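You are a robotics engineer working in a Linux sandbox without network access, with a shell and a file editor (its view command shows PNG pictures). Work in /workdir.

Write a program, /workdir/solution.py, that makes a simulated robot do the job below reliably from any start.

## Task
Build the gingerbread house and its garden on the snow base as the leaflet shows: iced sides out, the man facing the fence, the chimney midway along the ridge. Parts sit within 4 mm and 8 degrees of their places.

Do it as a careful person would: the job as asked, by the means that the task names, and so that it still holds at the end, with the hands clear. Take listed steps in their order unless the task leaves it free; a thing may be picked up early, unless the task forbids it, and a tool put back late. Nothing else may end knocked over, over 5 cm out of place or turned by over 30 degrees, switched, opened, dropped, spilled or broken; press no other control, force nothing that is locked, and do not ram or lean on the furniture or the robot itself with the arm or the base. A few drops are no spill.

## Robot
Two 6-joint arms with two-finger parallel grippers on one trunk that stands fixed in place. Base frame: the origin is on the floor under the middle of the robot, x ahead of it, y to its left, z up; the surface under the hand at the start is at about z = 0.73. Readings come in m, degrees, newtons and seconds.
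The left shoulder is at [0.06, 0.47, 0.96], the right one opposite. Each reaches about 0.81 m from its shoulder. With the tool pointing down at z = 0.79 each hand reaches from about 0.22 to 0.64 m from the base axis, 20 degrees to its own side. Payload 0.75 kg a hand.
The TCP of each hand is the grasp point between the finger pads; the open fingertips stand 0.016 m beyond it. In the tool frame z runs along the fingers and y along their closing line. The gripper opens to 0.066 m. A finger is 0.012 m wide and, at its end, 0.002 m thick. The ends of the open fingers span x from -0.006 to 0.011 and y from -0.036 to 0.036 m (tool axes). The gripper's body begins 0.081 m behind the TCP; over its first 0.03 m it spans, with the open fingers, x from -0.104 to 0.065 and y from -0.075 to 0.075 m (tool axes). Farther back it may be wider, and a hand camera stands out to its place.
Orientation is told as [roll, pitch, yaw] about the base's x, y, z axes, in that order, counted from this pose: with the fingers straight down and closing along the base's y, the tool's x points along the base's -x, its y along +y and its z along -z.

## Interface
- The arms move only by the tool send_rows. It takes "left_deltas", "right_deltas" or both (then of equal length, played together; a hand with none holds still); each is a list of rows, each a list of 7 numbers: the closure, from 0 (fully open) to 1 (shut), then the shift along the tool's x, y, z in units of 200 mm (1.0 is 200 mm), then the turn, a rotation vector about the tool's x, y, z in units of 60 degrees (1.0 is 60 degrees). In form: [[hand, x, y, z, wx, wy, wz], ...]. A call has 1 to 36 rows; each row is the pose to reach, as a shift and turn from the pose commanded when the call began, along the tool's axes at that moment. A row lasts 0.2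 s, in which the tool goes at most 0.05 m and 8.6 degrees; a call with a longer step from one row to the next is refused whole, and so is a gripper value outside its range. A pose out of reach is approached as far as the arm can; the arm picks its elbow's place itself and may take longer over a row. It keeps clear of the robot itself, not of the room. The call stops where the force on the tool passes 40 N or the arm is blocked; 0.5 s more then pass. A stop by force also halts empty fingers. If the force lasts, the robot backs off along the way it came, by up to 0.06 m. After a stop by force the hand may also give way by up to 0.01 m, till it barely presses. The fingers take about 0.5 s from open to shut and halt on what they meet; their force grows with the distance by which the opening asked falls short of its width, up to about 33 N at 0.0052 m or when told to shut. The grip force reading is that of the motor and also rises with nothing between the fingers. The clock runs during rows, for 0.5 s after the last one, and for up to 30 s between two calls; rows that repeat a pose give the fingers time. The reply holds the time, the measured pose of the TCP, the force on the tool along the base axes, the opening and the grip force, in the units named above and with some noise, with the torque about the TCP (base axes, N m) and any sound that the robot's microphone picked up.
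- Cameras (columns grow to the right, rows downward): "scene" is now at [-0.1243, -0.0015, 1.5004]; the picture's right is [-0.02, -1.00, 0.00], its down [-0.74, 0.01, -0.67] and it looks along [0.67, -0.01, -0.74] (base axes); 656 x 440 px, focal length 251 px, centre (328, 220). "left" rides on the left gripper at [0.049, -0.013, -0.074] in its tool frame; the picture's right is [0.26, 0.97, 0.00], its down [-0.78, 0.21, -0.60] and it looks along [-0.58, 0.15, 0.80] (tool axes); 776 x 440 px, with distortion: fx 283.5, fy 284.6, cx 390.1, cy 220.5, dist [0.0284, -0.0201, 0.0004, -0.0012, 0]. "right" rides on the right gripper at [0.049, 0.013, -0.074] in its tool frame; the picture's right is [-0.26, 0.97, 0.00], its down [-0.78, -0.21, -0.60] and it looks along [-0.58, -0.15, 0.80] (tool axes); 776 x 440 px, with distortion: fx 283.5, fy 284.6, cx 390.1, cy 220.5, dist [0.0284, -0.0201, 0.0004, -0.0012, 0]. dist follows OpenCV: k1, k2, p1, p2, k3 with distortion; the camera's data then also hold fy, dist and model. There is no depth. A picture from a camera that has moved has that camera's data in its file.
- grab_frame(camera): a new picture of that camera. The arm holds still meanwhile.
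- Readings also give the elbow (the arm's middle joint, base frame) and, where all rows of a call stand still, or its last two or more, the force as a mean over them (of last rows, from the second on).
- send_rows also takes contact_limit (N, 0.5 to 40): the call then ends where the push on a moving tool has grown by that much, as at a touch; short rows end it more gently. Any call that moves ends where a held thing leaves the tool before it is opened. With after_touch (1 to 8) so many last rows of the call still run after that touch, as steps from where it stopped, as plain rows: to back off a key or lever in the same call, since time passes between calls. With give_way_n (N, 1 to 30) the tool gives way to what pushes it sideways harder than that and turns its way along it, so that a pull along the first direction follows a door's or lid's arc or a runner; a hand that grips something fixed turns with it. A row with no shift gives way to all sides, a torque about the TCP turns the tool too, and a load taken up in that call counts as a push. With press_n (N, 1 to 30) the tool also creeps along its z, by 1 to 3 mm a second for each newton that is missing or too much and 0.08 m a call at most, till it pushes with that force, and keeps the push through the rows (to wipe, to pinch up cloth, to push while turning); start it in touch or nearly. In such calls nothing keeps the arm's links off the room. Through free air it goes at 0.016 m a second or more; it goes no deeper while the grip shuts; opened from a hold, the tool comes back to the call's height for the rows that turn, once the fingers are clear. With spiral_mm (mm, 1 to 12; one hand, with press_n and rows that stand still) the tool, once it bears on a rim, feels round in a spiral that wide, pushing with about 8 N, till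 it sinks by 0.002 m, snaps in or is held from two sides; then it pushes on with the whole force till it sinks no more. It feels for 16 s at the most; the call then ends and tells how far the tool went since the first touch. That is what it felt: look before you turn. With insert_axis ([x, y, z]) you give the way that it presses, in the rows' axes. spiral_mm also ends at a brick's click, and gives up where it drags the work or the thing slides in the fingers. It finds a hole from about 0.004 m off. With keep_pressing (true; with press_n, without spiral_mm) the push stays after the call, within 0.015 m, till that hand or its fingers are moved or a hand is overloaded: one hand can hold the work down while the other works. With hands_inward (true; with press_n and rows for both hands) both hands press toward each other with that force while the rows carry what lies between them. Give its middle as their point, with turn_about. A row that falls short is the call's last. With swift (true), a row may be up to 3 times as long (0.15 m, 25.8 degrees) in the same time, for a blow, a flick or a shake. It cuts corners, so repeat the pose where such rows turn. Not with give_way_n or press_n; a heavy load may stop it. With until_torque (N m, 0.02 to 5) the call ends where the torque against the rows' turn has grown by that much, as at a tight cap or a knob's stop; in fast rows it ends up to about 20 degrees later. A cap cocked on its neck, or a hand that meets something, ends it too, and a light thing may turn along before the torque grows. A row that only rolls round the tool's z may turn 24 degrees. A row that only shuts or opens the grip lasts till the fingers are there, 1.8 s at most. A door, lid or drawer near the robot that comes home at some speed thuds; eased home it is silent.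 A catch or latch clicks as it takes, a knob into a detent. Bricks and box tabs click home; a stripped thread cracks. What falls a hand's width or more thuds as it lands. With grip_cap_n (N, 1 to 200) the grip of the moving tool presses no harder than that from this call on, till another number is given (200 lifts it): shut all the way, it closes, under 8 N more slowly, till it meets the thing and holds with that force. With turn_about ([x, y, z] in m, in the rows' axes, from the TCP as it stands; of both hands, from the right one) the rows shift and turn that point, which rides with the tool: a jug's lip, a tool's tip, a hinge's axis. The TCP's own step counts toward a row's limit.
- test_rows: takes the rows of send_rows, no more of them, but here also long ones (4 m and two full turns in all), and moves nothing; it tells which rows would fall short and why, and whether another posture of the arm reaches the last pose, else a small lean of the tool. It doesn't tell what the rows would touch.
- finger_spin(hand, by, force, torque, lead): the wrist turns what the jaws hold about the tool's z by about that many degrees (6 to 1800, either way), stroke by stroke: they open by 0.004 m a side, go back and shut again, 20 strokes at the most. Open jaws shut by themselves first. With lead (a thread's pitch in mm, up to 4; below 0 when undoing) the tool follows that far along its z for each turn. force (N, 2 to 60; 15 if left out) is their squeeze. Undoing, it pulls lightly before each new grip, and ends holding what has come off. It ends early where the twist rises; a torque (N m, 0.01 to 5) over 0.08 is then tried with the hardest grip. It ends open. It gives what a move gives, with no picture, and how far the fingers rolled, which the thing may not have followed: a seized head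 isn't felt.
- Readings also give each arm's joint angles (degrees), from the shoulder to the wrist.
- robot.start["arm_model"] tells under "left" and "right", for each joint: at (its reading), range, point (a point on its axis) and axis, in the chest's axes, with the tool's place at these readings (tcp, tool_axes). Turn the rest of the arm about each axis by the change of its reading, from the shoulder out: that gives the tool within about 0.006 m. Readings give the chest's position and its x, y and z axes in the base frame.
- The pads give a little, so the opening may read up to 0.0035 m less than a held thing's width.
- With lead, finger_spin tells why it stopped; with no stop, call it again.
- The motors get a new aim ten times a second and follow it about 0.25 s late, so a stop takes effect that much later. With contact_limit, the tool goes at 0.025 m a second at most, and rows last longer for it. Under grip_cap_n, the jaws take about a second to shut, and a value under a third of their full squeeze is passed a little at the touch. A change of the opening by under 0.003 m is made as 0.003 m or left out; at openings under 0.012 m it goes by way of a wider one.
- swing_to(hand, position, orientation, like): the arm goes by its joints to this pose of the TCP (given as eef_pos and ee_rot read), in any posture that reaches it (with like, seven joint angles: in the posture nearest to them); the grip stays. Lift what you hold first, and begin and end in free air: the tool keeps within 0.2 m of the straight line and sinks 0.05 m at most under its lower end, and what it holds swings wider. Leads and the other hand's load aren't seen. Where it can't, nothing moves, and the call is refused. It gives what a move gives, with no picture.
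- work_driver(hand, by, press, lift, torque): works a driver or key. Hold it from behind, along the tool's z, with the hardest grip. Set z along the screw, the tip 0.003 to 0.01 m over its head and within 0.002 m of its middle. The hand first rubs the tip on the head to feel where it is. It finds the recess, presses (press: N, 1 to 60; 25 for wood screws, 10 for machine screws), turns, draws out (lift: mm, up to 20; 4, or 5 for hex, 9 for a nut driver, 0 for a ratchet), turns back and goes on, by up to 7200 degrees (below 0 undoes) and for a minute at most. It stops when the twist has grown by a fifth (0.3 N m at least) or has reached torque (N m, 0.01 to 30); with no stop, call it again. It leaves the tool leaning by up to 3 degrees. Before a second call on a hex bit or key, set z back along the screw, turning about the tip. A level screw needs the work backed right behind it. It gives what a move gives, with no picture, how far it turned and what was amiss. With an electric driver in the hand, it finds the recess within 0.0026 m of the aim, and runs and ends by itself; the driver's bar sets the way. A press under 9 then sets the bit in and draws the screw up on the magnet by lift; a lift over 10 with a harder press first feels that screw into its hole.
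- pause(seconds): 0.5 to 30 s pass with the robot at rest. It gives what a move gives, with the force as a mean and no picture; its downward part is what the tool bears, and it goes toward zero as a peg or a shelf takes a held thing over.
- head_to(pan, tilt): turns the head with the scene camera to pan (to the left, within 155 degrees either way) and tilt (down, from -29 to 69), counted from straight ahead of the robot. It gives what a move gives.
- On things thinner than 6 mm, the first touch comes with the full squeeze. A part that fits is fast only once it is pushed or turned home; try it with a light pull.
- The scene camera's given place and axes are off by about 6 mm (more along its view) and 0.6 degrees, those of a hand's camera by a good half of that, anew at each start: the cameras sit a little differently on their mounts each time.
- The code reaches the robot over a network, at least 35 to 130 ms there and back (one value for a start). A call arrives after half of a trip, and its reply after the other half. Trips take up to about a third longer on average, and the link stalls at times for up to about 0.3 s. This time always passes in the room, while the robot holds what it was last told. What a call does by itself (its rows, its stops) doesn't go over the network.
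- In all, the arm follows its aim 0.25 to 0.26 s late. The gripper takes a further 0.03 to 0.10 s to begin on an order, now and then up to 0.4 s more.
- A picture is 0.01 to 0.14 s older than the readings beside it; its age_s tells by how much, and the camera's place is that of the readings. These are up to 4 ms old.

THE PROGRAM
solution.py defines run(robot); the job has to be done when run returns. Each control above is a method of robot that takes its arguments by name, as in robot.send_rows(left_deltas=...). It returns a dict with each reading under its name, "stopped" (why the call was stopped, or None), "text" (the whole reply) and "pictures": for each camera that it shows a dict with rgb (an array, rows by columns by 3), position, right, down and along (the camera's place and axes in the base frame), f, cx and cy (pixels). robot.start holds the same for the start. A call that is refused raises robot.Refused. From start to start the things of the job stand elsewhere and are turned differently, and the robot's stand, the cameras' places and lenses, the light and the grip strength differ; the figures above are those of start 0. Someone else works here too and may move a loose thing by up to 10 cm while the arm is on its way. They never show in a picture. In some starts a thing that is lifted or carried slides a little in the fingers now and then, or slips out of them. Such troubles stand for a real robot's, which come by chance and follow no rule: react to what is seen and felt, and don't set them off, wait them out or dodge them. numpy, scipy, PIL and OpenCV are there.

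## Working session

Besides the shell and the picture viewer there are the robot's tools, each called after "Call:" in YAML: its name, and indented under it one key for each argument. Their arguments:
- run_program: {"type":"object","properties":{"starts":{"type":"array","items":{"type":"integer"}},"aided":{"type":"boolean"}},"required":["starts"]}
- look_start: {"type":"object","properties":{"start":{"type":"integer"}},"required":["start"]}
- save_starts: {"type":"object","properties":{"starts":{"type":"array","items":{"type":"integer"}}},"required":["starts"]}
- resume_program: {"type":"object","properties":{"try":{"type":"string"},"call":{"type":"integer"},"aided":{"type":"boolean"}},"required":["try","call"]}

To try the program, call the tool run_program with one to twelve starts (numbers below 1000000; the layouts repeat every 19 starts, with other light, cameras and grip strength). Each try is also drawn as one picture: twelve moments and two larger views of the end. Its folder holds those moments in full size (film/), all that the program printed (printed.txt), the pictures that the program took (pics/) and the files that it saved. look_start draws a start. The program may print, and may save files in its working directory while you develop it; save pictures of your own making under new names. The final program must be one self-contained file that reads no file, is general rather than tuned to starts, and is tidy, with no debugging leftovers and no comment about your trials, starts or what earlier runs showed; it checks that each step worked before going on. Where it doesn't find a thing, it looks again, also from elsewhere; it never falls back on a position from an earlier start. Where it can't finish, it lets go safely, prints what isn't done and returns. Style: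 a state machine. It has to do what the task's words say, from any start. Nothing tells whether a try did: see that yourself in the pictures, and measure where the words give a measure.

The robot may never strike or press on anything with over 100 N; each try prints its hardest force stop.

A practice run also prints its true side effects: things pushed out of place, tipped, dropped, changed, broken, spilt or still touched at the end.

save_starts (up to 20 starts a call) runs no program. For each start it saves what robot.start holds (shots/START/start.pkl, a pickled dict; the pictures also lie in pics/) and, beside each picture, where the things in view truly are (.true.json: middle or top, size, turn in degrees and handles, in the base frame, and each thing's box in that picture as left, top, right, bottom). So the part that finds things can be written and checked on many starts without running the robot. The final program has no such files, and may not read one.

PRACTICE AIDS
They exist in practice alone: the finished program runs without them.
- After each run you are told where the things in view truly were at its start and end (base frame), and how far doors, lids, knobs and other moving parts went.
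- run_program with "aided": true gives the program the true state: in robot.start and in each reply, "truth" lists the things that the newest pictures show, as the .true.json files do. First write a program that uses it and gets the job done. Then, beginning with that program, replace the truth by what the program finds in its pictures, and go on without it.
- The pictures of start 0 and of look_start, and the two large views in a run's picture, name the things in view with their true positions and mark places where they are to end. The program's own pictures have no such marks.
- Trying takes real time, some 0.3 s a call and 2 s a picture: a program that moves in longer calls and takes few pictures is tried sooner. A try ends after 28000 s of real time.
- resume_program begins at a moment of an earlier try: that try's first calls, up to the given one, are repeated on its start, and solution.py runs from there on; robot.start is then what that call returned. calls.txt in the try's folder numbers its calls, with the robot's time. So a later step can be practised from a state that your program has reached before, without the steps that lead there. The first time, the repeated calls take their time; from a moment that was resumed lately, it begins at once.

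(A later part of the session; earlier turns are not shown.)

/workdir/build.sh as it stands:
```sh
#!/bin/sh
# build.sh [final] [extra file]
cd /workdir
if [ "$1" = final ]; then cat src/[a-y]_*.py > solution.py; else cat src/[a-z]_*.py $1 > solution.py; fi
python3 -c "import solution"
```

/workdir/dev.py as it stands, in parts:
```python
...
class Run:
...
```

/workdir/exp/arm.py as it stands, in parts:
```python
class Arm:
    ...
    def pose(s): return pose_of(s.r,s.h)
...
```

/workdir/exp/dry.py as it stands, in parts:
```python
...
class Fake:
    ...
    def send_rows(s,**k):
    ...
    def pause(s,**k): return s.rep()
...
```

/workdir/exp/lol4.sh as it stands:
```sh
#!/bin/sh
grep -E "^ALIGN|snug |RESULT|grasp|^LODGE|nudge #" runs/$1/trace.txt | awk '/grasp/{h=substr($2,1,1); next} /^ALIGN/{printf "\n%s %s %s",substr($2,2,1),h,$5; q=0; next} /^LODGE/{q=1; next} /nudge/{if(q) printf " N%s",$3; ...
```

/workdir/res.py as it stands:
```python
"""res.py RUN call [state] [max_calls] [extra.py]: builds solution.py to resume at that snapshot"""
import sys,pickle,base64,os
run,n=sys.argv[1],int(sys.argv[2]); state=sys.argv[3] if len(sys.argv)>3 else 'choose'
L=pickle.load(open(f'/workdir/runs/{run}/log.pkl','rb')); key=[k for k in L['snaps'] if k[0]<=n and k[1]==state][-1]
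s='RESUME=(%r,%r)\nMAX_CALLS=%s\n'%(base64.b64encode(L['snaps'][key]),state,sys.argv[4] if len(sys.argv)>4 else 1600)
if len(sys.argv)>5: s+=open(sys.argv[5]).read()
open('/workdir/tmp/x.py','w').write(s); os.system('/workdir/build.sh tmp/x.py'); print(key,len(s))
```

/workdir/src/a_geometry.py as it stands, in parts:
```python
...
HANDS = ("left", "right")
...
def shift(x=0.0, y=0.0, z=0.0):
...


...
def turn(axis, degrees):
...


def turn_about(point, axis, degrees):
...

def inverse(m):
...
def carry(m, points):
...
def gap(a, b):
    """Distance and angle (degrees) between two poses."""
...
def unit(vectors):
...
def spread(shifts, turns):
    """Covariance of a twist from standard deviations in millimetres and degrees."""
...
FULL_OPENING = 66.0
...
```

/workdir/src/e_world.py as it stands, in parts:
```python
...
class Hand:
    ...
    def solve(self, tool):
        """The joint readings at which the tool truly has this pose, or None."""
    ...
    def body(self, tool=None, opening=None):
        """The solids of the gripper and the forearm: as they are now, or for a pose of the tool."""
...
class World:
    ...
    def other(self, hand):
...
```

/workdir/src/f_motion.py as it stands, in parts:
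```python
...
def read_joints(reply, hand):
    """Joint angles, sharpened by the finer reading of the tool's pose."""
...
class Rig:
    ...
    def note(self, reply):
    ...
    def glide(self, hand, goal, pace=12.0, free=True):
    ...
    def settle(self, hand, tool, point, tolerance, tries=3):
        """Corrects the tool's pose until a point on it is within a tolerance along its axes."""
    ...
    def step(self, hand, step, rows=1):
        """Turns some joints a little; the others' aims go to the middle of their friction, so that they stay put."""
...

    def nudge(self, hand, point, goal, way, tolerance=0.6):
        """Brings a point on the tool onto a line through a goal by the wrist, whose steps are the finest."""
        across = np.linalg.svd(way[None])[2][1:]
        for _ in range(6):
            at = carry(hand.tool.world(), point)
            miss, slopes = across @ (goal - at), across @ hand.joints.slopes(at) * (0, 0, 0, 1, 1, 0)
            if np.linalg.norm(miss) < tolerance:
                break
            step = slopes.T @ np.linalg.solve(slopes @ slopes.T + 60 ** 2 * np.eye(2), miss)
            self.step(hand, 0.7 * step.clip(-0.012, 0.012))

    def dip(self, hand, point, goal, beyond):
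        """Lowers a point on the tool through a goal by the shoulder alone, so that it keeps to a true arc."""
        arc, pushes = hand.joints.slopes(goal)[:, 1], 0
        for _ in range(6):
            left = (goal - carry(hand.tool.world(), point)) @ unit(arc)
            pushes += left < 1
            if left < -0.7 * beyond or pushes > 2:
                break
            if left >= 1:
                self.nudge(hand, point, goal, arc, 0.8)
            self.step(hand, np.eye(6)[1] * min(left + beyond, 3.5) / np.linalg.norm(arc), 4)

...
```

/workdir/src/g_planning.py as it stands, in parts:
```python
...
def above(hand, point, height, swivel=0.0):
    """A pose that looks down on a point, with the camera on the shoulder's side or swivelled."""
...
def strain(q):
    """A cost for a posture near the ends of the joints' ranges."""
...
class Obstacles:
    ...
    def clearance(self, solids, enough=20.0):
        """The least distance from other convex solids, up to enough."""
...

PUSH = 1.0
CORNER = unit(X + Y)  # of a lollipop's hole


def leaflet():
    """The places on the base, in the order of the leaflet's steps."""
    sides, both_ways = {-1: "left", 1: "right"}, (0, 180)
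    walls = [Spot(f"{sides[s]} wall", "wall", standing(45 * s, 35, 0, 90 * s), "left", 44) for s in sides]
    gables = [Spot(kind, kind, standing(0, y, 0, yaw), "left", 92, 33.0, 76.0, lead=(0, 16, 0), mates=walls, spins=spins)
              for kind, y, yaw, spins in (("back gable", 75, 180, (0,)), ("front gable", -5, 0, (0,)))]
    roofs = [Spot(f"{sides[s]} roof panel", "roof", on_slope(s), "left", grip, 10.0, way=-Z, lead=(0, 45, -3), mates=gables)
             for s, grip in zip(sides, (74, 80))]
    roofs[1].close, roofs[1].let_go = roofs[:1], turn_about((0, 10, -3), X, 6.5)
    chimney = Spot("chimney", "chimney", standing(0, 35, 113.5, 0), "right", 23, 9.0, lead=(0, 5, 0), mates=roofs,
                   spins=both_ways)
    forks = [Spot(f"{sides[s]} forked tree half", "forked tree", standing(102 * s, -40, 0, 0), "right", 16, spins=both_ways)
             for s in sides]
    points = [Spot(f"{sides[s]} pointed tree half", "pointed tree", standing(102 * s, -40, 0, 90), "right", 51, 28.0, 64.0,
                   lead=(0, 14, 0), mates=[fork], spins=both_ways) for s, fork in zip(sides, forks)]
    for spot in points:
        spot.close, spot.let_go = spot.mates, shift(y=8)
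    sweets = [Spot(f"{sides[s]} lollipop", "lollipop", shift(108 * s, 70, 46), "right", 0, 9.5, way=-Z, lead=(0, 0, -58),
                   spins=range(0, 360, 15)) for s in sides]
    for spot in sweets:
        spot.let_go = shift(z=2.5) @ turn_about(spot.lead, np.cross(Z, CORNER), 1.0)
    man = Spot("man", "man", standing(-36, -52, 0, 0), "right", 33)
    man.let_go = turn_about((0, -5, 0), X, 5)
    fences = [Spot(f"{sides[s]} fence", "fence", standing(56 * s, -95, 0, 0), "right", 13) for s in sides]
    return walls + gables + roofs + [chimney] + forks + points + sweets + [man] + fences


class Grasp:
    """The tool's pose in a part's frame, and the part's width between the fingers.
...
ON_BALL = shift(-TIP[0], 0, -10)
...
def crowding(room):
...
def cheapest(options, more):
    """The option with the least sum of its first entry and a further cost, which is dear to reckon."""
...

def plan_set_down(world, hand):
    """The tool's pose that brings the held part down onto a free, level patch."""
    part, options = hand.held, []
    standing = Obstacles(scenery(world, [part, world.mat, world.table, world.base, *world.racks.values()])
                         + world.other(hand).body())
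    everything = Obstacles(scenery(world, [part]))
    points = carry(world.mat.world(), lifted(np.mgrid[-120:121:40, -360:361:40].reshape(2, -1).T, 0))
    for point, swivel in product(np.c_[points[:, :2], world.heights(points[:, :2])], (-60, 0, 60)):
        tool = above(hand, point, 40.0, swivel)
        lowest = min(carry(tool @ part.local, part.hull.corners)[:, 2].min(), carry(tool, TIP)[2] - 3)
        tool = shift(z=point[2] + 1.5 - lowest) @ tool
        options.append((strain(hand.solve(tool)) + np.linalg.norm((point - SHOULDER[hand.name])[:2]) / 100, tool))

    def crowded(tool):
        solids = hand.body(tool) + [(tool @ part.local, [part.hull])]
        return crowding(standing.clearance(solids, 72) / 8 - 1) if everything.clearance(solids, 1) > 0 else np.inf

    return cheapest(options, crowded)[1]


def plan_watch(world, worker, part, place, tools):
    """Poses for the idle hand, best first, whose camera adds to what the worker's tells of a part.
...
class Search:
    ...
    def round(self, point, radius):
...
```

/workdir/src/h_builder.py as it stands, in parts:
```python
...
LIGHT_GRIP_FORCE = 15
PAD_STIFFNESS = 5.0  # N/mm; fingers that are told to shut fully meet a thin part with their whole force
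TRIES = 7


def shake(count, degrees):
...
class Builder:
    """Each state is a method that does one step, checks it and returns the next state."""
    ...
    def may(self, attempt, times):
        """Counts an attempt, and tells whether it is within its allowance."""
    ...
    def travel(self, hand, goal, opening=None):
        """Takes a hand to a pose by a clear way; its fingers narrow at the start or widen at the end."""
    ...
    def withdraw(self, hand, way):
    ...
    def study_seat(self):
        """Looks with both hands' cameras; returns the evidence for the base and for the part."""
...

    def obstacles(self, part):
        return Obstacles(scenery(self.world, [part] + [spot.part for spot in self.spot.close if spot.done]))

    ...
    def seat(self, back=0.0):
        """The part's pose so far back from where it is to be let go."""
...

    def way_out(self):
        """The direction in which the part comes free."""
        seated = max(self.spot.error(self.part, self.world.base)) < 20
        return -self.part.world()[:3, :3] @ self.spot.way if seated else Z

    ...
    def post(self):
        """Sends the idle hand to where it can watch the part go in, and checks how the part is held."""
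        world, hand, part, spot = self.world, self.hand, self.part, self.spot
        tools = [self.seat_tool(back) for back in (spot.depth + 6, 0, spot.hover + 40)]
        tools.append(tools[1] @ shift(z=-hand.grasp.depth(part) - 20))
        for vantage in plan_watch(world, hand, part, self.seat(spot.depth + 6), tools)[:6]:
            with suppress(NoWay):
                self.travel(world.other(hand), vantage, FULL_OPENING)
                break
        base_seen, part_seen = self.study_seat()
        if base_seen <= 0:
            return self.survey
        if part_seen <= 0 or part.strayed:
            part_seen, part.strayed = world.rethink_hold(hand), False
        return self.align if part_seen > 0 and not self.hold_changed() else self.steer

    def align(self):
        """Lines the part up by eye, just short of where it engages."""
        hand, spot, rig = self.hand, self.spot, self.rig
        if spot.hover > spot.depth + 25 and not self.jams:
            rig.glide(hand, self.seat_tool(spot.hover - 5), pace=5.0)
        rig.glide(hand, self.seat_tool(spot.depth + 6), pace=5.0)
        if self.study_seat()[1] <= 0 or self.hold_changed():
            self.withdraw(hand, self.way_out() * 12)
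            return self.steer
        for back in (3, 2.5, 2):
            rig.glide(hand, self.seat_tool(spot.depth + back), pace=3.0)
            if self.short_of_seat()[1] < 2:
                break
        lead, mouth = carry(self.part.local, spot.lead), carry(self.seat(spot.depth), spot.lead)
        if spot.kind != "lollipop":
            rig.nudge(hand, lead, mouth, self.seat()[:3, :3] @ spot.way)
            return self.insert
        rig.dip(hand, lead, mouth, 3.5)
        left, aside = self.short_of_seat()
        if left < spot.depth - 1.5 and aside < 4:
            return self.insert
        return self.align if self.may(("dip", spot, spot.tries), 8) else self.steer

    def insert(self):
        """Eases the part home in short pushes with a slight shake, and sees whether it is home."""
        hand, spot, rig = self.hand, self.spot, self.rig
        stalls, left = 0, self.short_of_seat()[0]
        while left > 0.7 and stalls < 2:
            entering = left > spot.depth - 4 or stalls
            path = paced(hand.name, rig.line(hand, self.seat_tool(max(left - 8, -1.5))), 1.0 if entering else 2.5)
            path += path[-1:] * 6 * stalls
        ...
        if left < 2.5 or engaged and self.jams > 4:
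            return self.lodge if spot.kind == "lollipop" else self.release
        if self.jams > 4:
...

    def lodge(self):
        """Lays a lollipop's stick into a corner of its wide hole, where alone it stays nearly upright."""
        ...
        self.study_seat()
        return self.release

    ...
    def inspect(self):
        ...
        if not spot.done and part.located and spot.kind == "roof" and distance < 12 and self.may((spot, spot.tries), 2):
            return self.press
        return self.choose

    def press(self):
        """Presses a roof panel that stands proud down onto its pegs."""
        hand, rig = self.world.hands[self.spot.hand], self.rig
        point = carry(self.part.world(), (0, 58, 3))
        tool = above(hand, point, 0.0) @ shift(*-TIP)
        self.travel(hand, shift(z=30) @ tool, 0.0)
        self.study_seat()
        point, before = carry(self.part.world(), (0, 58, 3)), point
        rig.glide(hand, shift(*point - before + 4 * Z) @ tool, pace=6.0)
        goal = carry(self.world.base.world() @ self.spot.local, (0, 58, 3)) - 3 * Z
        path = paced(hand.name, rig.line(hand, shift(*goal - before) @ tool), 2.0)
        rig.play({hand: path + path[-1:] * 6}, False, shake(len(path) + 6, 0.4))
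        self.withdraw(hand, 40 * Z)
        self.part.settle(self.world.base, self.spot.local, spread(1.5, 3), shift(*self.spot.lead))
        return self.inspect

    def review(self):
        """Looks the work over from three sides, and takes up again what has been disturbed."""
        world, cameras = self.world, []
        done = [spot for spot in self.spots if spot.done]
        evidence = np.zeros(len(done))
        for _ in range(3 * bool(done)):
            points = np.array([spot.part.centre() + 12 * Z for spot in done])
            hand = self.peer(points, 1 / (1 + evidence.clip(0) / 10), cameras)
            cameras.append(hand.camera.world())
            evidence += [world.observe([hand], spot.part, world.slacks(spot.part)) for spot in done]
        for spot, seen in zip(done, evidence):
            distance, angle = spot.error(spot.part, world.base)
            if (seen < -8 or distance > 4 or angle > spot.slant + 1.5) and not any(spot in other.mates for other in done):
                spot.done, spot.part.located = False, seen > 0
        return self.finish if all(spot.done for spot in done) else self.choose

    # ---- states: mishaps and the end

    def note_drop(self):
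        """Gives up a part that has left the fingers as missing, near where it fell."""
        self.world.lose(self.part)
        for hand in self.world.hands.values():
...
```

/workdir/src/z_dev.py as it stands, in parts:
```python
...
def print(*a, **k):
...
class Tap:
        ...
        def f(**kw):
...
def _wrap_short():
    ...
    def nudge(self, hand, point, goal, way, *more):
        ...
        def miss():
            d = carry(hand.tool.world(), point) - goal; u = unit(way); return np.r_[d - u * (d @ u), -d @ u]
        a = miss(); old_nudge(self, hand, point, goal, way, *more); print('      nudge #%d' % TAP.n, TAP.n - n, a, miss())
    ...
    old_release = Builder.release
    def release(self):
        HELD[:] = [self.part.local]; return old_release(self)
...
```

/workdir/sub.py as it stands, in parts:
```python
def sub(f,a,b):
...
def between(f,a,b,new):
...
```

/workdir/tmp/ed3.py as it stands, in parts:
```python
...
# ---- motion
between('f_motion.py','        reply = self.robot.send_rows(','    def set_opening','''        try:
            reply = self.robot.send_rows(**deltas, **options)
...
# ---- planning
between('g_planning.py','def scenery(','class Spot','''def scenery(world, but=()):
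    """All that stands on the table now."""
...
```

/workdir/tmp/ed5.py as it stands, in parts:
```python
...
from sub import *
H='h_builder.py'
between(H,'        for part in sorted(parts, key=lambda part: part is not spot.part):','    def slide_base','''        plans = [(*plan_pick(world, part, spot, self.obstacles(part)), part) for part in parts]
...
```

```bash
cd /workdir && cat > tmp/e.py <<'E'
from sub import *
sub('f_motion.py','''    def nudge(self, hand, point, goal, way, tolerance=0.6):
        """Brings a point on the tool onto a line through a goal by the wrist, whose steps are the finest."""
        across = np.linalg.svd(way[None])[2][1:]
''','''    def nudge(self, hand, point, goal, ways, tolerance=0.6):
        """Brings a point on the tool onto a line or plane through a goal by the wrist, whose steps are the finest."""
        across = np.linalg.svd(np.array(ways))[2][len(ways):]
''')
sub('f_motion.py','60 ** 2 * np.eye(2)','60 ** 2 * np.eye(len(miss))')
sub('f_motion.py','self.nudge(hand, point, goal, arc, 0.8)','self.nudge(hand, point, goal, [arc], 0.8)')
sub('h_builder.py','rig.nudge(hand, lead, mouth, self.seat()[:3, :3] @ spot.way)','rig.nudge(hand, lead, mouth, [self.seat()[:3, :3] @ spot.way])')
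sub('h_builder.py','''            return self.lodge if spot.kind == "lollipop" else self.release''','''            return self.release''')
between('h_builder.py','    def lodge(self):','    def release(self):','')
sub('h_builder.py','''            return self.press
        return self.choose
''','''            return self.press
        if not spot.done and part.located and spot.kind == "lollipop" and distance < 9 and angle < 15:
            return self.straddle
        return self.choose

    def lean(self):
        """How far a lollipop's ball stands beside its place, along the sides of its square hole."""
        return carry(inverse(self.world.base.world() @ self.spot.local), self.part.world()[:3, 3])[:2]

    def straddle(self):
        """Brings open fingers round the ball of a leaning lollipop, to close along its lean."""
        world, part = self.world, self.part
        self.axis = int(np.abs(self.lean()).argmax())
        place = world.base.world() @ self.spot.local @ shift(*self.lean() * np.eye(2)[1 - self.axis])
        found = plan_straddle(world, place, self.axis, self.obstacles(part))
        if found is None or not self.may(("straddle", self.spot, self.spot.tries), 6):
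            return self.choose
        self.hand, self.grasp, tool = found
        self.hand.grasp = self.grasp
        self.travel(self.hand, tool @ shift(z=-30), self.grasp.opening)
        self.watch([tool, tool @ shift(z=-50)], part.world())
        if self.study_seat()[1] <= 0:
            return self.inspect
        self.rig.glide(self.hand, world.base.world() @ self.spot.local @ shift(*self.lean() * np.eye(2)[1 - self.axis]) @ self.grasp.tool, pace=5.0)
        self.study_seat()
        return self.right

    def right(self):
        """Closes lightly on the ball, so that the stick swings over its tip and rests on the wall beside that."""
        hand, part, rig = self.hand, self.part, self.rig
        rest = self.lean()
        rest[self.axis] = -np.sign(rest[self.axis]) * REST
        goal = carry(self.world.base.world() @ self.spot.local, np.r_[rest, 0])
        rig.nudge(hand, inverse(ON_BALL)[:3, 3], goal, hand.tool.world()[:3, [0, 2]].T, 0.5)
        rig.step(hand, np.zeros(6))
        rig.grip(hand, 0.0, grip_cap_n=2)
        rig.grip(hand, self.grasp.opening, grip_cap_n=LIGHT_GRIP_FORCE)
        part.settle(self.world.base, self.spot.local @ shift(*rest * 0.5), spread((0.8, 0.8, 0.4), 6), shift(*self.spot.lead))
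        if self.study_seat()[1] > 0 and abs(self.lean()[self.axis]) > 4 and self.may(("right", self.spot, self.spot.tries), 8):
            return self.right
        self.withdraw(hand, -hand.tool.world()[:3, 2] * 32)
        return self.inspect
''')
sub('h_builder.py','''        for vantage in plan_watch(world, hand, part, self.seat(spot.depth + 6), tools)[:6]:
            with suppress(NoWay):
                self.travel(world.other(hand), vantage, FULL_OPENING)
                break
''','''        self.watch(tools, self.seat(spot.depth + 6))
''')
sub('h_builder.py','''    def obstacles(self, part):''','''    def watch(self, tools, place):
        """Sends the idle hand to where it sees the part at a place, clear of the other's poses."""
        for vantage in plan_watch(self.world, self.hand, self.part, place, tools)[:6]:
            with suppress(NoWay):
                return self.travel(self.world.other(self.hand), vantage, FULL_OPENING)

    def obstacles(self, part):''')
sub('h_builder.py','TRIES = 7\n','TRIES = 7\nREST = 2.0\n')
sub('g_planning.py','''PUSH = 1.0
CORNER = unit(X + Y)  # of a lollipop's hole


''','')
sub('g_planning.py','shift(z=2.5) @ turn_about(spot.lead, np.cross(Z, CORNER), 1.0)','shift(z=2.5)')
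sub('g_planning.py','''def plan_set_down(''','''def plan_straddle(world, place, axis, obstacles):
    """The hand, the grasp and the tool's pose whose fingers close on a ball along one axis of its place."""
    options = []
    for hand, flip, tilt, sway in product(world.hands.values(), (-90, 90), range(-50, 51, 10), range(-40, 41, 10)):
        tool = turn(Z, 90 * axis + flip) @ turn(X, 180 + sway) @ turn(Y, tilt) @ ON_BALL
        grasp = Grasp(tool, 22.0, (tilt / 35) ** 2 + (sway / 20) ** 2, play=20.0)
        moving = gap(hand.tool.world(), place @ tool)[1] / 120
        options.append((grasp.cost + strain(hand.solve(place @ tool)) + moving, hand, grasp, place @ tool))
    return cheapest(options, lambda hand, grasp, tool: crowding(
        min(obstacles.clearance(hand.body(tool @ shift(z=-back), grasp.opening), 9) for back in (0, 30))))[1]


def plan_set_down(''')
sub('z_dev.py',"u = unit(way); return np.r_[d - u * (d @ u), -d @ u]","u = np.linalg.svd(np.array(way))[2][len(way):]; return u @ d")
E
python3 tmp/e.py; cat sub.py
cat > exp/x_right.py <<'E'
def dev_setup(b):
    for s in b.spots:
        if s.kind != 'lollipop': s.tries = TRIES
    b.may = lambda a, t, old=b.may: True if a[0] in ('straddle', 'right') else old(a, t)
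    old_right, old_inspect = Builder.right, Builder.inspect
    def right(b):
        before, h, g = b.lean(), b.hand, b.rig.grip
        H = b.world.base.world() @ b.spot.local; marks = []
        def plane():
            T = inverse(H) @ h.tool.world(); n = T[:3, 1]; p = np.r_[before * np.eye(2)[1 - b.axis], 0]
            return (T[:3, 3] - p) @ n / n[b.axis]
        def grip(*a, **k):
            marks.append(plane()); t = TAP.t; g(*a, **k); marks.extend([plane()] * (len(marks) > 1) + [])
            if len(marks) == 1: print('      closed', h.opening, h.squeeze, TAP.t - t)
        b.rig.grip = grip; n = TAP.n
        r = old_right(b); del b.rig.grip
        print('    TRIAL', h.name[0], 'xy'[b.axis], 'N%d' % (TAP.n - n), before, np.array(marks), '=>', b.lean(), 'OK' if abs(b.lean()[b.axis]) < 4 else '')
        return r
    right.__name__ = 'right'; Builder.right = right
    def inspect(b):
        r = old_inspect(b)
        if b.spot.done:
            b.spot.done = False; b.tip = getattr(b, 'tip', 0) + 1
            return b.topple
        return r
    inspect.__name__ = 'inspect'; Builder.inspect = inspect
    def topple(b):
        h = b.hand; T = inverse(b.world.base.world()) @ h.tool.world(); axis = int(np.abs(T[:2, 1]).argmax())
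        tool = shift(*b.part.world()[:3, 3]) @ pose(h.tool.world()[:3, :3]) @ shift(-3.7, 0, -10)
        b.rig.grip(h, 42.); b.rig.glide(h, tool, pace=5.)
        away = b.world.base.world()[:3, axis] * np.sign(b.lean()[axis]) * 6 * (1 if b.tip % 2 else -1)
        b.rig.glide(h, shift(*away) @ tool, pace=3.); b.rig.grip(h, 24.); b.rig.grip(h, 42.)
        b.withdraw(h, -h.tool.world()[:3, 2] * 32)
        b.part.settle(b.world.base, b.spot.local, spread((0.8, 0.8, 0.4), 6), shift(*b.spot.lead))
        return b.inspect
    Builder.topple = topple
PARTIAL = True
E
python3 res.py 026_start2 260 post 260 exp/x_right.py
```

```text
def sub(f,a,b):
    f='/workdir/src/'+f; s=open(f).read(); assert s.count(a)==1,(f,a,s.count(a)); open(f,'w').write(s.replace(a,b))
def between(f,a,b,new):
    f='/workdir/src/'+f; s=open(f).read(); i=s.index(a); j=s.index(b,i) if b else len(s); open(f,'w').write(s[:i]+new+s[j:])
(260, 'post') 131306
```

Call:
resume_program:
  try: "026_start2"
  call: 260
  aided: true

```text
start 2: the program ran to its end; ended at 370 s after 3 calls; force stops 0; side effects: house pop is still touched; house pop does not stay where it was left; picture: runs/027_start2/film.png
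truly, at the start (base frame, m): snow base middle [0.449, -0.002, 0.746], turned -117.0 degrees; gingerbread side wall middle [0.357, 0.335, 0.776], turned -90.0 degrees; gingerbread side wall middle [0.409, 0.335, 0.776], turned -90.0 degrees; gingerbread front gable middle [0.617, 0.335, 0.797], turned -90.0 degrees; gingerbread back gable middle [0.565, 0.335, 0.797], turned -90.0 degrees; gingerbread roof panel middle [0.461, 0.335, 0.784], turned -90.0 degrees; gingerbread roof panel middle [0.513, 0.335, 0.784], turned -90.0 degrees; gingerbread chimney middle [0.567, -0.325, 0.773], turned -90.0 degrees; forked tree half middle [0.432, -0.235, 0.771], turned -90.0 degrees; pointed tree half middle [0.497, -0.235, 0.774], turned -90.0 degrees; forked tree half middle [0.432, -0.325, 0.771], turned -90.0 degrees; pointed tree half middle [0.497, -0.325, 0.774], turned -90.0 degrees; gingerbread fence middle [0.367, -0.231, 0.76], turned -90.0 degrees; gingerbread fence middle [0.367, -0.329, 0.76], turned -90.0 degrees; gingerbread man middle [0.562, -0.223, 0.771], turned -90.0 degrees; red lollipop middle [0.629, -0.315, 0.772], turned -90.0 degrees
truly, at the end (base frame, m): snow base middle [0.429, 0.004, 0.746], turned -41.0 degrees; gingerbread side wall middle [0.357, 0.335, 0.776], turned -90.0 degrees; gingerbread side wall middle [0.409, 0.335, 0.776], turned -90.0 degrees; gingerbread front gable middle [0.617, 0.335, 0.797], turned -90.0 degrees; gingerbread back gable middle [0.565, 0.335, 0.797], turned -90.0 degrees; gingerbread roof panel middle [0.461, 0.335, 0.784], turned -90.0 degrees; gingerbread roof panel middle [0.513, 0.335, 0.784], turned -90.0 degrees; gingerbread chimney middle [0.567, -0.325, 0.773], turned -90.0 degrees; forked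 tree half middle [0.432, -0.235, 0.771], turned -90.0 degrees; pointed tree half middle [0.497, -0.235, 0.774], turned -90.0 degrees; forked tree half middle [0.432, -0.325, 0.771], turned -90.0 degrees; pointed tree half middle [0.497, -0.325, 0.774], turned -90.0 degrees; gingerbread fence middle [0.367, -0.231, 0.76], turned -90.0 degrees; gingerbread fence middle [0.367, -0.329, 0.76], turned -90.0 degrees; gingerbread man middle [0.562, -0.223, 0.771], turned -90.0 degrees; red lollipop middle [0.396, 0.128, 0.777], turned 6.0 degrees
NOTES                  ~~~~~~~~~^^^^^^
  File "solution.py", line 2559, in _snapshot
    f = io.BytesIO(); P(f).dump((b.__dict__, dict(LAST))); return zlib.compress(f.getvalue())
                      ~~~~~~~~~^^^^^^^^^^^^^^^^^^^^^^^^^^
AttributeError: Can't get local object 'dev_setup.<locals>.<lambda>'

OFF [] calls 3 t 0 real 398 cpu 1
```

```bash
cd /workdir && echo "DRY = True" >> exp/x_right.py && python3 res.py 026_start2 260 post 260 exp/x_right.py
```

```text
(260, 'post') 131317
```

Call:
resume_program:
  try: "026_start2"
  call: 260
  aided: true

```text
start 2: the program ran to its end; ended at 390 s after 21 calls; force stops 0; side effects: none; picture: runs/028_start2/film.png
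truly, at the start (base frame, m): snow base middle [0.449, -0.002, 0.746], turned -117.0 degrees; gingerbread side wall middle [0.357, 0.335, 0.776], turned -90.0 degrees; gingerbread side wall middle [0.409, 0.335, 0.776], turned -90.0 degrees; gingerbread front gable middle [0.617, 0.335, 0.797], turned -90.0 degrees; gingerbread back gable middle [0.565, 0.335, 0.797], turned -90.0 degrees; gingerbread roof panel middle [0.461, 0.335, 0.784], turned -90.0 degrees; gingerbread roof panel middle [0.513, 0.335, 0.784], turned -90.0 degrees; gingerbread chimney middle [0.567, -0.325, 0.773], turned -90.0 degrees; forked tree half middle [0.432, -0.235, 0.771], turned -90.0 degrees; pointed tree half middle [0.497, -0.235, 0.774], turned -90.0 degrees; forked tree half middle [0.432, -0.325, 0.771], turned -90.0 degrees; pointed tree half middle [0.497, -0.325, 0.774], turned -90.0 degrees; gingerbread fence middle [0.367, -0.231, 0.76], turned -90.0 degrees; gingerbread fence middle [0.367, -0.329, 0.76], turned -90.0 degrees; gingerbread man middle [0.562, -0.223, 0.771], turned -90.0 degrees; red lollipop middle [0.629, -0.315, 0.772], turned -90.0 degrees
truly, at the end (base frame, m): snow base middle [0.429, 0.004, 0.746], turned -41.0 degrees; gingerbread side wall middle [0.357, 0.335, 0.776], turned -90.0 degrees; gingerbread side wall middle [0.409, 0.335, 0.776], turned -90.0 degrees; gingerbread front gable middle [0.617, 0.335, 0.797], turned -90.0 degrees; gingerbread back gable middle [0.565, 0.335, 0.797], turned -90.0 degrees; gingerbread roof panel middle [0.461, 0.335, 0.784], turned -90.0 degrees; gingerbread roof panel middle [0.513, 0.335, 0.784], turned -90.0 degrees; gingerbread chimney middle [0.567, -0.325, 0.773], turned -90.0 degrees; forked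 tree half middle [0.432, -0.235, 0.771], turned -90.0 degrees; pointed tree half middle [0.497, -0.235, 0.774], turned -90.0 degrees; forked tree half middle [0.432, -0.325, 0.771], turned -90.0 degrees; pointed tree half middle [0.497, -0.325, 0.774], turned -90.0 degrees; gingerbread fence middle [0.367, -0.231, 0.76], turned -90.0 degrees; gingerbread fence middle [0.367, -0.329, 0.76], turned -90.0 degrees; gingerbread man middle [0.562, -0.223, 0.771], turned -90.0 degrees; red lollipop middle [0.396, 0.128, 0.777], turned 6.0 degrees
NOTES 20 right loll j1 BAD; 79, in state
    if r and r.__name__ == 'approach': print('    grasp', self.hand.name, _brief(self.grasp.tool), round(self.grasp.cost, 1), 'final' * self.grasp.final, self.part.centre())
       ^
ValueError: The truth value of an array with more than one element is ambiguous. Use a.any() or a.all()

OFF [] calls 21 t 389.7 real 39 cpu 4
```

```bash
cd /workdir && grep -E "TRIAL|RESULT|closed|Error|blocked|STOP" runs/028_start2/trace.txt | sed 's/  */ /g; s/\[ /[/g; s/ lollipop//; s/jams [0-9]//' | cut -c1-120 | head -70
```

```text
 RESULT right False  [3.1 5.2] [-3. 0.6 0.7] true [-1.8 -0.2 0.6 0. 6. ]
ValueError: The truth value of an array with more than one element is ambiguous. Use a.any() or a.all()
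```

```bash
cd /workdir && cat > tmp/e.py <<'E'
from sub import *
between('h_builder.py','    def lean(self):','    def straddle(self):','')
sub('h_builder.py','    def way_out(self):','''    def lean(self):
        """How far a lollipop's ball stands beside its place, along the sides of its square hole."""
        return carry(inverse(self.world.base.world() @ self.spot.local), self.part.world()[:3, 3])[:2]

    def way_out(self):''')
E
python3 tmp/e.py; python3 res.py 026_start2 260 post 260 exp/x_right.py
```

```text
(260, 'post') 131317
```

Call:
resume_program:
  try: "026_start2"
  call: 260
  aided: true

```text
start 2: the program ran to its end; ended at 721 s after 267 calls; force stops 0; side effects: none; picture: runs/029_start2/film.png
truly, at the start (base frame, m): snow base middle [0.449, -0.002, 0.746], turned -117.0 degrees; gingerbread side wall middle [0.357, 0.335, 0.776], turned -90.0 degrees; gingerbread side wall middle [0.409, 0.335, 0.776], turned -90.0 degrees; gingerbread front gable middle [0.617, 0.335, 0.797], turned -90.0 degrees; gingerbread back gable middle [0.565, 0.335, 0.797], turned -90.0 degrees; gingerbread roof panel middle [0.461, 0.335, 0.784], turned -90.0 degrees; gingerbread roof panel middle [0.513, 0.335, 0.784], turned -90.0 degrees; gingerbread chimney middle [0.567, -0.325, 0.773], turned -90.0 degrees; forked tree half middle [0.432, -0.235, 0.771], turned -90.0 degrees; pointed tree half middle [0.497, -0.235, 0.774], turned -90.0 degrees; forked tree half middle [0.432, -0.325, 0.771], turned -90.0 degrees; pointed tree half middle [0.497, -0.325, 0.774], turned -90.0 degrees; gingerbread fence middle [0.367, -0.231, 0.76], turned -90.0 degrees; gingerbread fence middle [0.367, -0.329, 0.76], turned -90.0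 degrees; gingerbread man middle [0.562, -0.223, 0.771], turned -90.0 degrees; red lollipop middle [0.629, -0.315, 0.772], turned -90.0 degrees
truly, at the end (base frame, m): snow base middle [0.429, 0.004, 0.746], turned -41.0 degrees; gingerbread side wall middle [0.357, 0.335, 0.776], turned -90.0 degrees; gingerbread side wall middle [0.409, 0.335, 0.776], turned -90.0 degrees; gingerbread front gable middle [0.617, 0.335, 0.797], turned -90.0 degrees; gingerbread back gable middle [0.565, 0.335, 0.797], turned -90.0 degrees; gingerbread roof panel middle [0.461, 0.335, 0.784], turned -90.0 degrees; gingerbread roof panel middle [0.513, 0.335, 0.784], turned -90.0 degrees; gingerbread chimney middle [0.567, -0.325, 0.773], turned -90.0 degrees; forked tree half middle [0.432, -0.235, 0.771], turned -90.0 degrees; pointed tree half middle [0.497, -0.235, 0.774], turned -90.0 degrees; forked tree half middle [0.432, -0.325, 0.771], turned -90.0 degrees; pointed tree half middle [0.497, -0.325, 0.774], turned -90.0 degrees; gingerbread fence middle [0.367, -0.231, 0.76], turned -90.0 degrees; gingerbread fence middle [0.367, -0.329, 0.76], turned -90.0 degrees; gingerbread man middle [0.562, -0.223, 0.771], turned -90.0 degrees; red lollipop middle [0.396, 0.128, 0.777], turned 6.0 degrees
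NOTES 31 right loll j1 BAD; 49 right loll j1 BAD; 67 right loll j1 BAD; 85 right loll j1 BAD; 105 right loll j1 BAD; 123 right loll j1 BAD; 151 right loll j1 BAD; 169 right loll j1 BAD; 188 right loll j1 BAD; 207 right loll j1 BAD; 227 right loll j1 BAD; 245 right loll j1 BAD; 266 not done: right lollipop
OFF [] calls 267 t 720.5 real 452 cpu 34
```

```bash
cd /workdir && grep -E "TRIAL|RESULT|closed|Error|blocked|STOP" runs/029_start2/trace.txt | sed 's/  */ /g; s/\[ /[/g; s/ lollipop//; s/jams [0-9]//' | cut -c1-120 | head -70
```

```text
 RESULT right True  [0.8 0.3] [0.5 0.2 0.7] true [1.1 -0.4 0.6 0. 0. ]
 RESULT right False  [3.9 7. ] [3. -2.4 0.6] true [3.8 -2. 0.6 0. 7. ]
 closed 21.0 3.3 2.1999999999999886
 TRIAL r x N10 [5.4 -4.1] [-1.5 -1.6 -1.8] => [-1.7 -6.6] OK
 RESULT right False  [4.5 5.5] [-1.1 -4.3 0.7] true [-0.5 -3.1 0.6 0. 7. ]
 closed 21.9 2.4 2.6999999999999886
 TRIAL l y N7 [-1.7 -6. ] [2. 1. 1.2] => [-5.1 1.8] OK
 RESULT right False  [3.2 5.8] [-3. 1. 0.6] true None
 closed 21.3 2.6 2.2000000000000455
 TRIAL r x N7 [-5.2 1.6] [2. 2. 1.9] => [3. 6.] OK
 RESULT right False  [3.9 6.1] [1.9 3.3 0.9] true [2.7 2.4 0.6 0. 7. ]
 closed 21.9 2.4 2.6999999999999886
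 TRIAL l y N9 [3.1 6. ] [-2.1 -0.8 -1.6] => [5.9 -0.5] OK
 RESULT right False  [3.8 4.9] [3.8 -0.2 0.5] true None
 closed 21.0 2.9 2.2000000000000455
 TRIAL r x N7 [5.4 -0.7] [-1.2 -0. -0. ] => [-0.2 -6.4] OK
 RESULT right False  [3.8 6.5] [-0.3 -3.7 0.8] true [0.1 -3.8 0.6 -0. 6. ]
 closed 21.9 2.8 2.7000000000000455
 TRIAL l y N5 [-0.1 -5.9] [2.7 3.9 3. ] => [-3.1 6. ] 
 closed 19.5 3.0 2.8999999999999773
 TRIAL l y N12 [-3.1 6. ] [-2.3 -3. -2.6] => [-5. -2.6] OK
 RESULT right False  [2.7 7.4] [-2.3 -1.2 0.7] true None
 closed 21.3 3.1 2.2000000000000455
 TRIAL r x N7 [-5.1 -2.8] [2.5 2. 2.4] => [3.6 -6.4] OK
 RESULT right False  [4.4 6.9] [2. -3.9 0.6] true [2.9 -4. 0.6 -0. 7. ]
 closed 21.9 2.5 2.0
 TRIAL l y N8 [4. -5.8] [2.3 1.7 1.8] => [6.1 2.2] OK
 RESULT right False  [4.2 5. ] [3.9 1.6 0.5] true None
 closed 21.9 1.3 2.199999999999932
 TRIAL r x N8 [5.5 1.9] [-2. -1.3 -1. ] => [-1.7 5.8] OK
 RESULT right False  [3.8 5.3] [-1.3 3.5 0.7] true None
 closed 21.3 2.5 2.199999999999932
 TRIAL l y N9 [-1.6 5.9] [-2. -2.2 -2.6] => [-5.2 -1.9] OK
 RESULT right False  [3.3 5.7] [-3. -1.1 0.5] true None
 closed 21.0 2.2 2.199999999999932
 TRIAL r x N7 [-5.1 -2.2] [2.1 1.3 1.7] => [2.9 -6.5] OK
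 RESULT right False  [4.2 7. ] [1.8 -3.7 0.8] true [2.3 -3.3 0.6 0. 7. ]
 closed 21.9 2.3 2.7000000000000455
 TRIAL l y N12 [3.2 -5.9] [2.2 0.5 0.5] => [6.1 1. ] OK
```

```bash
cd /workdir && cat > exp/hops.py <<'E'
from dev import *
import sys
R=Run(sys.argv[1]); C=R.calls
def q(n,h):
    while h+'_joint angles' not in C[n][2]: n-=1
    return np.degrees(read_joints(C[n][2],h))
k=0
for i,c in enumerate(C):
    if c[0]=='send_rows' and c[1].get('grip_cap_n')==2:
        h='left' if 'left_deltas' in c[1] else 'right'; k+=1
        if k>int(sys.argv[2]): break
        print(i,h[0],' | '.join(' '.join('%d'%round(100*v) for v in q(j,h)-q(j-1,h)) for j in range(i-2,i+2)))
E
python3 exp/hops.py 029_start2 14
```

```text
42 r 1 0 0 -1 0 1 | 0 4 -29 0 21 1 | 1 -2 -2 1 -10 48 | 2 -2 0 1 -9 0
60 l -3 5 -13 60 42 -29 | 0 -1 -2 0 -12 -1 | -1 -4 -5 -50 -7 59 | -1 -1 0 19 -2 -10
78 r 8 2 -10 -67 10 33 | -1 -1 -1 -2 -3 0 | 1 -2 -1 -8 1 56 | 0 0 -1 1 -1 3
98 l -1 -1 0 -71 0 18 | 0 -2 4 -2 -6 0 | 4 -4 7 42 -5 -20 | -2 -2 0 -29 21 1
116 r 1 2 -6 91 20 -38 | -6 -1 0 11 1 -11 | -1 -8 20 -30 -49 -16 | 0 0 -1 -2 0 35
133 l 0 0 0 0 0 0 | -1 2 -5 31 15 -17 | 8 -5 9 21 -37 -30 | -2 2 -4 -39 24 8
144 l -4 0 -3 0 0 -22 | -2 1 -3 0 -13 -1 | -3 0 1 -17 12 -7 | 0 0 0 28 -12 -31
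162 r 1 10 -42 -60 -12 23 | 0 -1 -1 0 -10 0 | 6 1 -32 -11 38 19 | -1 -1 4 1 -38 2
181 l -1 -1 -3 51 40 -19 | -1 -1 -12 0 7 0 | -1 -1 -8 -21 -17 9 | -2 0 -1 19 -2 -13
200 r 2 0 -30 78 41 7 | -1 1 -32 9 9 -8 | -1 2 -18 -18 -8 11 | 0 0 -19 -20 38 -1
220 l 0 -5 8 -48 -53 21 | 0 0 0 -22 0 -1 | -3 0 -46 10 54 -21 | 0 -1 1 -21 0 1
238 r 0 1 -58 -52 40 -1 | -2 0 -6 7 -16 -3 | 2 -6 64 23 -51 -20 | 0 5 -48 -20 58 0
261 l -1 5 -42 39 55 0 | 0 0 -1 7 0 -2 | -6 -3 -3 -49 10 21 | 0 2 -6 0 0 0
```

```bash
cd /workdir && cat > exp/hops2.py <<'E'
from dev import *
import sys
rows={'idle':[], 'grip':[], 'still':[], 'other':[]}
for name in sys.argv[1:]:
    R=Run(name); C=R.calls; lastc={}
    for i in range(1,len(C)):
        c,p=C[i],C[i-1]
        for h in HANDS:
            if h+'_joint angles' not in c[2] or h+'_joint angles' not in p[2]: continue
            d=np.degrees(read_joints(c[2],h)-read_joints(p[2],h)); dt=c[2]['t']-p[2]['t']
            r=c[1].get(h+'_deltas') if c[0]=='send_rows' else None
            if r is None: rows['other' if c[0]=='send_rows' else 'idle'].append(np.r_[d,dt])
            elif np.abs(np.array(r)[:,1:]).max()<1e-9:
                do=c[2][h+'_opening']-p[2][h+'_opening']
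                rows['grip' if abs(do)>0.002 else 'still'].append(np.r_[d,dt,do*1000,c[2][h+'_gripper_force'],p[2][h+'_gripper_force']])
for k,v in rows.items():
    v=np.array(v)
    if len(v): print(k,len(v),'rms',np.sqrt((v[:,:7]**2).mean(0)),'share>0.2',(np.abs(v[:,:6])>0.2).mean(0))
g=np.array(rows['grip']); free=(g[:,8]<1)&(g[:,9]<1)
print('free',free.sum(),np.sqrt((g[free,:7]**2).mean(0)))
print('close on',(g[:,8]>1).sum(),np.sqrt((g[g[:,8]>1,:7]**2).mean(0)))
print('open from',(g[:,9]>1).sum(),np.sqrt((g[g[:,9]>1,:7]**2).mean(0)))
E
python3 exp/hops2.py 029_start2 026_start2 026_start18 018_start2; python3 - <<'E'
from dev import *
R=Run('029_start2'); print(R.calls[238][2]['text'][:1500]); print(R.calls[239][2]['text'][:600])
E
```

```text
idle 6 rms [0.13 0.04 0.06 0.1  0.06 0.08 1.24] share>0.2 [0.17 0.   0.   0.17 0.   0.17]
grip 128 rms [0.06 0.12 0.22 0.23 0.24 0.23 1.54] share>0.2 [0.01 0.12 0.22 0.38 0.35 0.36]
other 736 rms [0.02 0.05 0.07 0.03 0.05 0.03 2.29] share>0.2 [0.   0.02 0.03 0.01 0.01 0.01]
free 45 [0.04 0.11 0.23 0.27 0.25 0.21 1.07]
close on 60 [0.06 0.13 0.23 0.22 0.25 0.26 1.94]
open from 23 [0.05 0.1  0.18 0.17 0.23 0.2  1.11]
t: 686.9
left_eef_pos: [0.4949, 0.138, 0.8697]
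left_ee_rot: [2.4, -27.7, -84.7]
left_contact_force: [-1.6, 0.6, 0.5]
left_mean force: [-1.32, 0.89, 0.81]
left_ft_torque: [0.02, 0.04, -0.05]
left_opening: 0.066
left_gripper_force: 0.1
left_joint angles: [29.9, 33.0, 0.0, 83.3, 28.2, 48.5, -70.3]
left_elbow: [0.2453, 0.3639, 1.1789]
right_eef_pos: [0.558, -0.0206, 0.811]
right_ee_rot: [2.5, -29.3, 44.6]
right_contact_force: [3.0, 2.6, 0.4]
right_mean force: [2.34, 2.06, -0.47]
right_ft_torque: [-0.06, 0.03, 0.01]
right_opening: 0.021
right_gripper_force: 2.2
right_joint angles: [40.8, 57.9, 0.0, 48.4, 6.1, 44.8, -7.7]
right_elbow: [0.276, -0.2829, 1.0689]
right joints allow a turn about the tool's z of: [180.0, -160.0]
chest position: [0.0001, 0.0001, 0.96]
chest axes: [[1.0, 0.0, 0.0], [0.0, 1.0, 0.0], [0.0, 0.0, 1.0]]
head pan, tilt: [0.0, 48.1]
t: 687.9
left_eef_pos: [0.4949, 0.138, 0.8696]
left_ee_rot: [2.4, -27.7, -84.6]
left_contact_force: [-0.8, 0.4, 0.5]
left_mean force: [-1.14, 1.01, 0.56]
left_ft_torque: [0.04, 0.03, -0.05]
left_opening: 0.066
left_gripper_force: 0.0
left_joint angles: [29.9, 33.0, 0.0, 83.3, 28.2, 48.5, -70.3]
left_elbow: [0.2453, 0.3639, 1.1789]
right_eef_pos: [0.5584, -0.0207, 0.8126]
right_ee_rot: [2.3, -29.2, 44.8]
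right_contact_force: [-4.3, -3.7, 0.1]
right_mean force: [-2.68, -2.35, -0.69]
right_ft_torque: [0.07, -0.12, -0.03]
right_opening: 0.042
right_gripper_force: 0.0
right_joint angles: [40.8, 57.
```

```bash
cd /workdir && cat > exp/x_still.py <<'E'
def dev_setup(b):
    def test():
        h = b.world.hands['right']; rig = b.rig; R = rig.robot
        b.travel(h, above(h, np.array([480., -120, 880]), 0.0), 42.)
        rig.step(h, np.zeros(6))
        def series(name, n, f):
            qs, fs = [h.joints.read], []
            for k in range(n):
                r = f(k); rig.note(r); qs.append(h.joints.read); fs.append(r['right_contact_force'])
            d = np.degrees(np.diff(qs, axis=0))
            print('SERIES', name, np.round(100 * np.sqrt((d ** 2).mean(0))), 'pos sd', np.round(100 * np.degrees(np.std(qs, axis=0))), 'f sd', np.std(fs, axis=0))
            print('   q5', np.round(100 * np.degrees(np.array(qs)[:, 4] - qs[0][4])))
        c = lambda o: 1 - o / 66
        row = lambda o: [[c(o), 0, 0, 0, 0, 0, 0]]
        series('one', 12, lambda k: R.send_rows(right_deltas=row(42)))
        series('pause', 5, lambda k: R.pause(seconds=1))
        series('ten', 8, lambda k: R.send_rows(right_deltas=row(42) * 10))
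        series('toggle', 12, lambda k: R.send_rows(right_deltas=row(22 if k % 2 == 0 else 42)))
        series('limit', 10, lambda k: R.send_rows(right_deltas=row(22 if k % 2 == 0 else 42), contact_limit=20))
        series('swift', 10, lambda k: R.send_rows(right_deltas=row(22 if k % 2 == 0 else 42), swift=True))
        series('both', 10, lambda k: R.send_rows(right_deltas=row(22 if k % 2 == 0 else 42), left_deltas=row(66)))
        series('tiny', 16, lambda k: R.send_rows(right_deltas=[[c(42), 0.001, 0, 0, 0, 0, 0]]))
    return test
DRY = True; PARTIAL = True
E
./build.sh exp/x_still.py
```

```text
(no output)
```

Call:
run_program:
  starts: [2]
  aided: true

```text
start 2: the program ran to its end; ended at 96 s after 86 calls; force stops 0; side effects: none; picture: runs/030_start2/film.png
truly, at the start (base frame, m): snow base middle [0.449, -0.002, 0.746], turned -117.0 degrees; gingerbread side wall middle [0.357, 0.335, 0.776], turned -90.0 degrees; gingerbread side wall middle [0.409, 0.335, 0.776], turned -90.0 degrees; gingerbread front gable middle [0.617, 0.335, 0.797], turned -90.0 degrees; gingerbread back gable middle [0.565, 0.335, 0.797], turned -90.0 degrees; gingerbread roof panel middle [0.461, 0.335, 0.784], turned -90.0 degrees; gingerbread roof panel middle [0.513, 0.335, 0.784], turned -90.0 degrees; gingerbread chimney middle [0.567, -0.325, 0.773], turned -90.0 degrees; forked tree half middle [0.432, -0.235, 0.771], turned -90.0 degrees; pointed tree half middle [0.497, -0.235, 0.774], turned -90.0 degrees; forked tree half middle [0.432, -0.325, 0.771], turned -90.0 degrees; pointed tree half middle [0.497, -0.325, 0.774], turned -90.0 degrees; gingerbread fence middle [0.367, -0.231, 0.76], turned -90.0 degrees; gingerbread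 fence middle [0.367, -0.329, 0.76], turned -90.0 degrees; gingerbread man middle [0.562, -0.223, 0.771], turned -90.0 degrees; red lollipop middle [0.629, -0.315, 0.772], turned -90.0 degrees
truly, at the end (base frame, m): snow base middle [0.449, -0.002, 0.746], turned -117.0 degrees; gingerbread side wall middle [0.357, 0.335, 0.776], turned -90.0 degrees; gingerbread side wall middle [0.409, 0.335, 0.776], turned -90.0 degrees; gingerbread front gable middle [0.617, 0.335, 0.797], turned -90.0 degrees; gingerbread back gable middle [0.565, 0.335, 0.797], turned -90.0 degrees; gingerbread roof panel middle [0.461, 0.335, 0.784], turned -90.0 degrees; gingerbread roof panel middle [0.513, 0.335, 0.784], turned -90.0 degrees; gingerbread chimney middle [0.567, -0.325, 0.773], turned -90.0 degrees; forked tree half middle [0.432, -0.235, 0.771], turned -90.0 degrees; pointed tree half middle [0.497, -0.235, 0.774], turned -90.0 degrees; forked tree half middle [0.432, -0.325, 0.771], turned -90.0 degrees; pointed tree half middle [0.497, -0.325, 0.774], turned -90.0 degrees; gingerbread fence middle [0.367, -0.231, 0.76], turned -90.0 degrees; gingerbread fence middle [0.367, -0.329, 0.76], turned -90.0 degrees; gingerbread man middle [0.562, -0.223, 0.771], turned -90.0 degrees; red lollipop middle [0.629, -0.315, 0.772], turned -90.0 degrees
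NOTES 85 not done: left lollipop; 85 not done: right lollipop
OFF [] calls 86 t 95.7 real 63 cpu 1
```

```bash
cd /workdir && grep -E "SERIES|q5|Error" runs/030_start2/trace.txt | sed 's/  */ /g; s/\[ /[/g; s/\. / /g'
```

```text
SERIES one [1 2 3 2 2 0.] pos sd [2 6 9 4 4 1.] f sd [0.7 0.6 0.3]
 q5 [0 1 -4 -3 -2 -1 -5 -9 -9 -9 -9 -8 -11.]
SERIES pause [1 2 4 1 18 3.] pos sd [1 3 3 0 16 3.] f sd [2.5 2.2 0.4]
 q5 [0 2 2 2 3 44.]
SERIES ten [1 2 6 3 2 3.] pos sd [2 2 11 5 2 4.] f sd [0.8 0.5 0.3]
 q5 [0 -2 -3 -0 -1 3 2 -2 -1.]
SERIES toggle [1 0 1 3 0 1.] pos sd [2 1 1 4 0 1.] f sd [1.7 1.5 0.4]
 q5 [0 0 -0 -0 0 0 0 0 1 1 1 1 0.]
SERIES limit [1 1 6 7 21 1.] pos sd [1 2 6 5 19 1.] f sd [2.1 2 0.6]
 q5 [0 -11 -20 -23 -23 -22 -24 -23 -27 35 18.]
SERIES swift [0 0 1 0 1 0.] pos sd [1 1 2 0 2 0.] f sd [0.5 0.5 0.5]
 q5 [0 -2 -3 -3 -3 -3 -3 -3 -5 -5 -5.]
SERIES both [1 1 3 3 11 1.] pos sd [2 1 4 4 11 1.] f sd [2.2 1.9 0.8]
 q5 [0 0 -1 -14 -23 -33 -3 -2 -3 -0 0.]
SERIES tiny [0 2 10 0 8 0.] pos sd [0 3 21 0 16 0.] f sd [1.7 1 0.6]
 q5 [0 -1 -4 -3 -6 -6 -4 -4 -4 -16 -15 -16 -15 -43 -42 -42 -41.]
```

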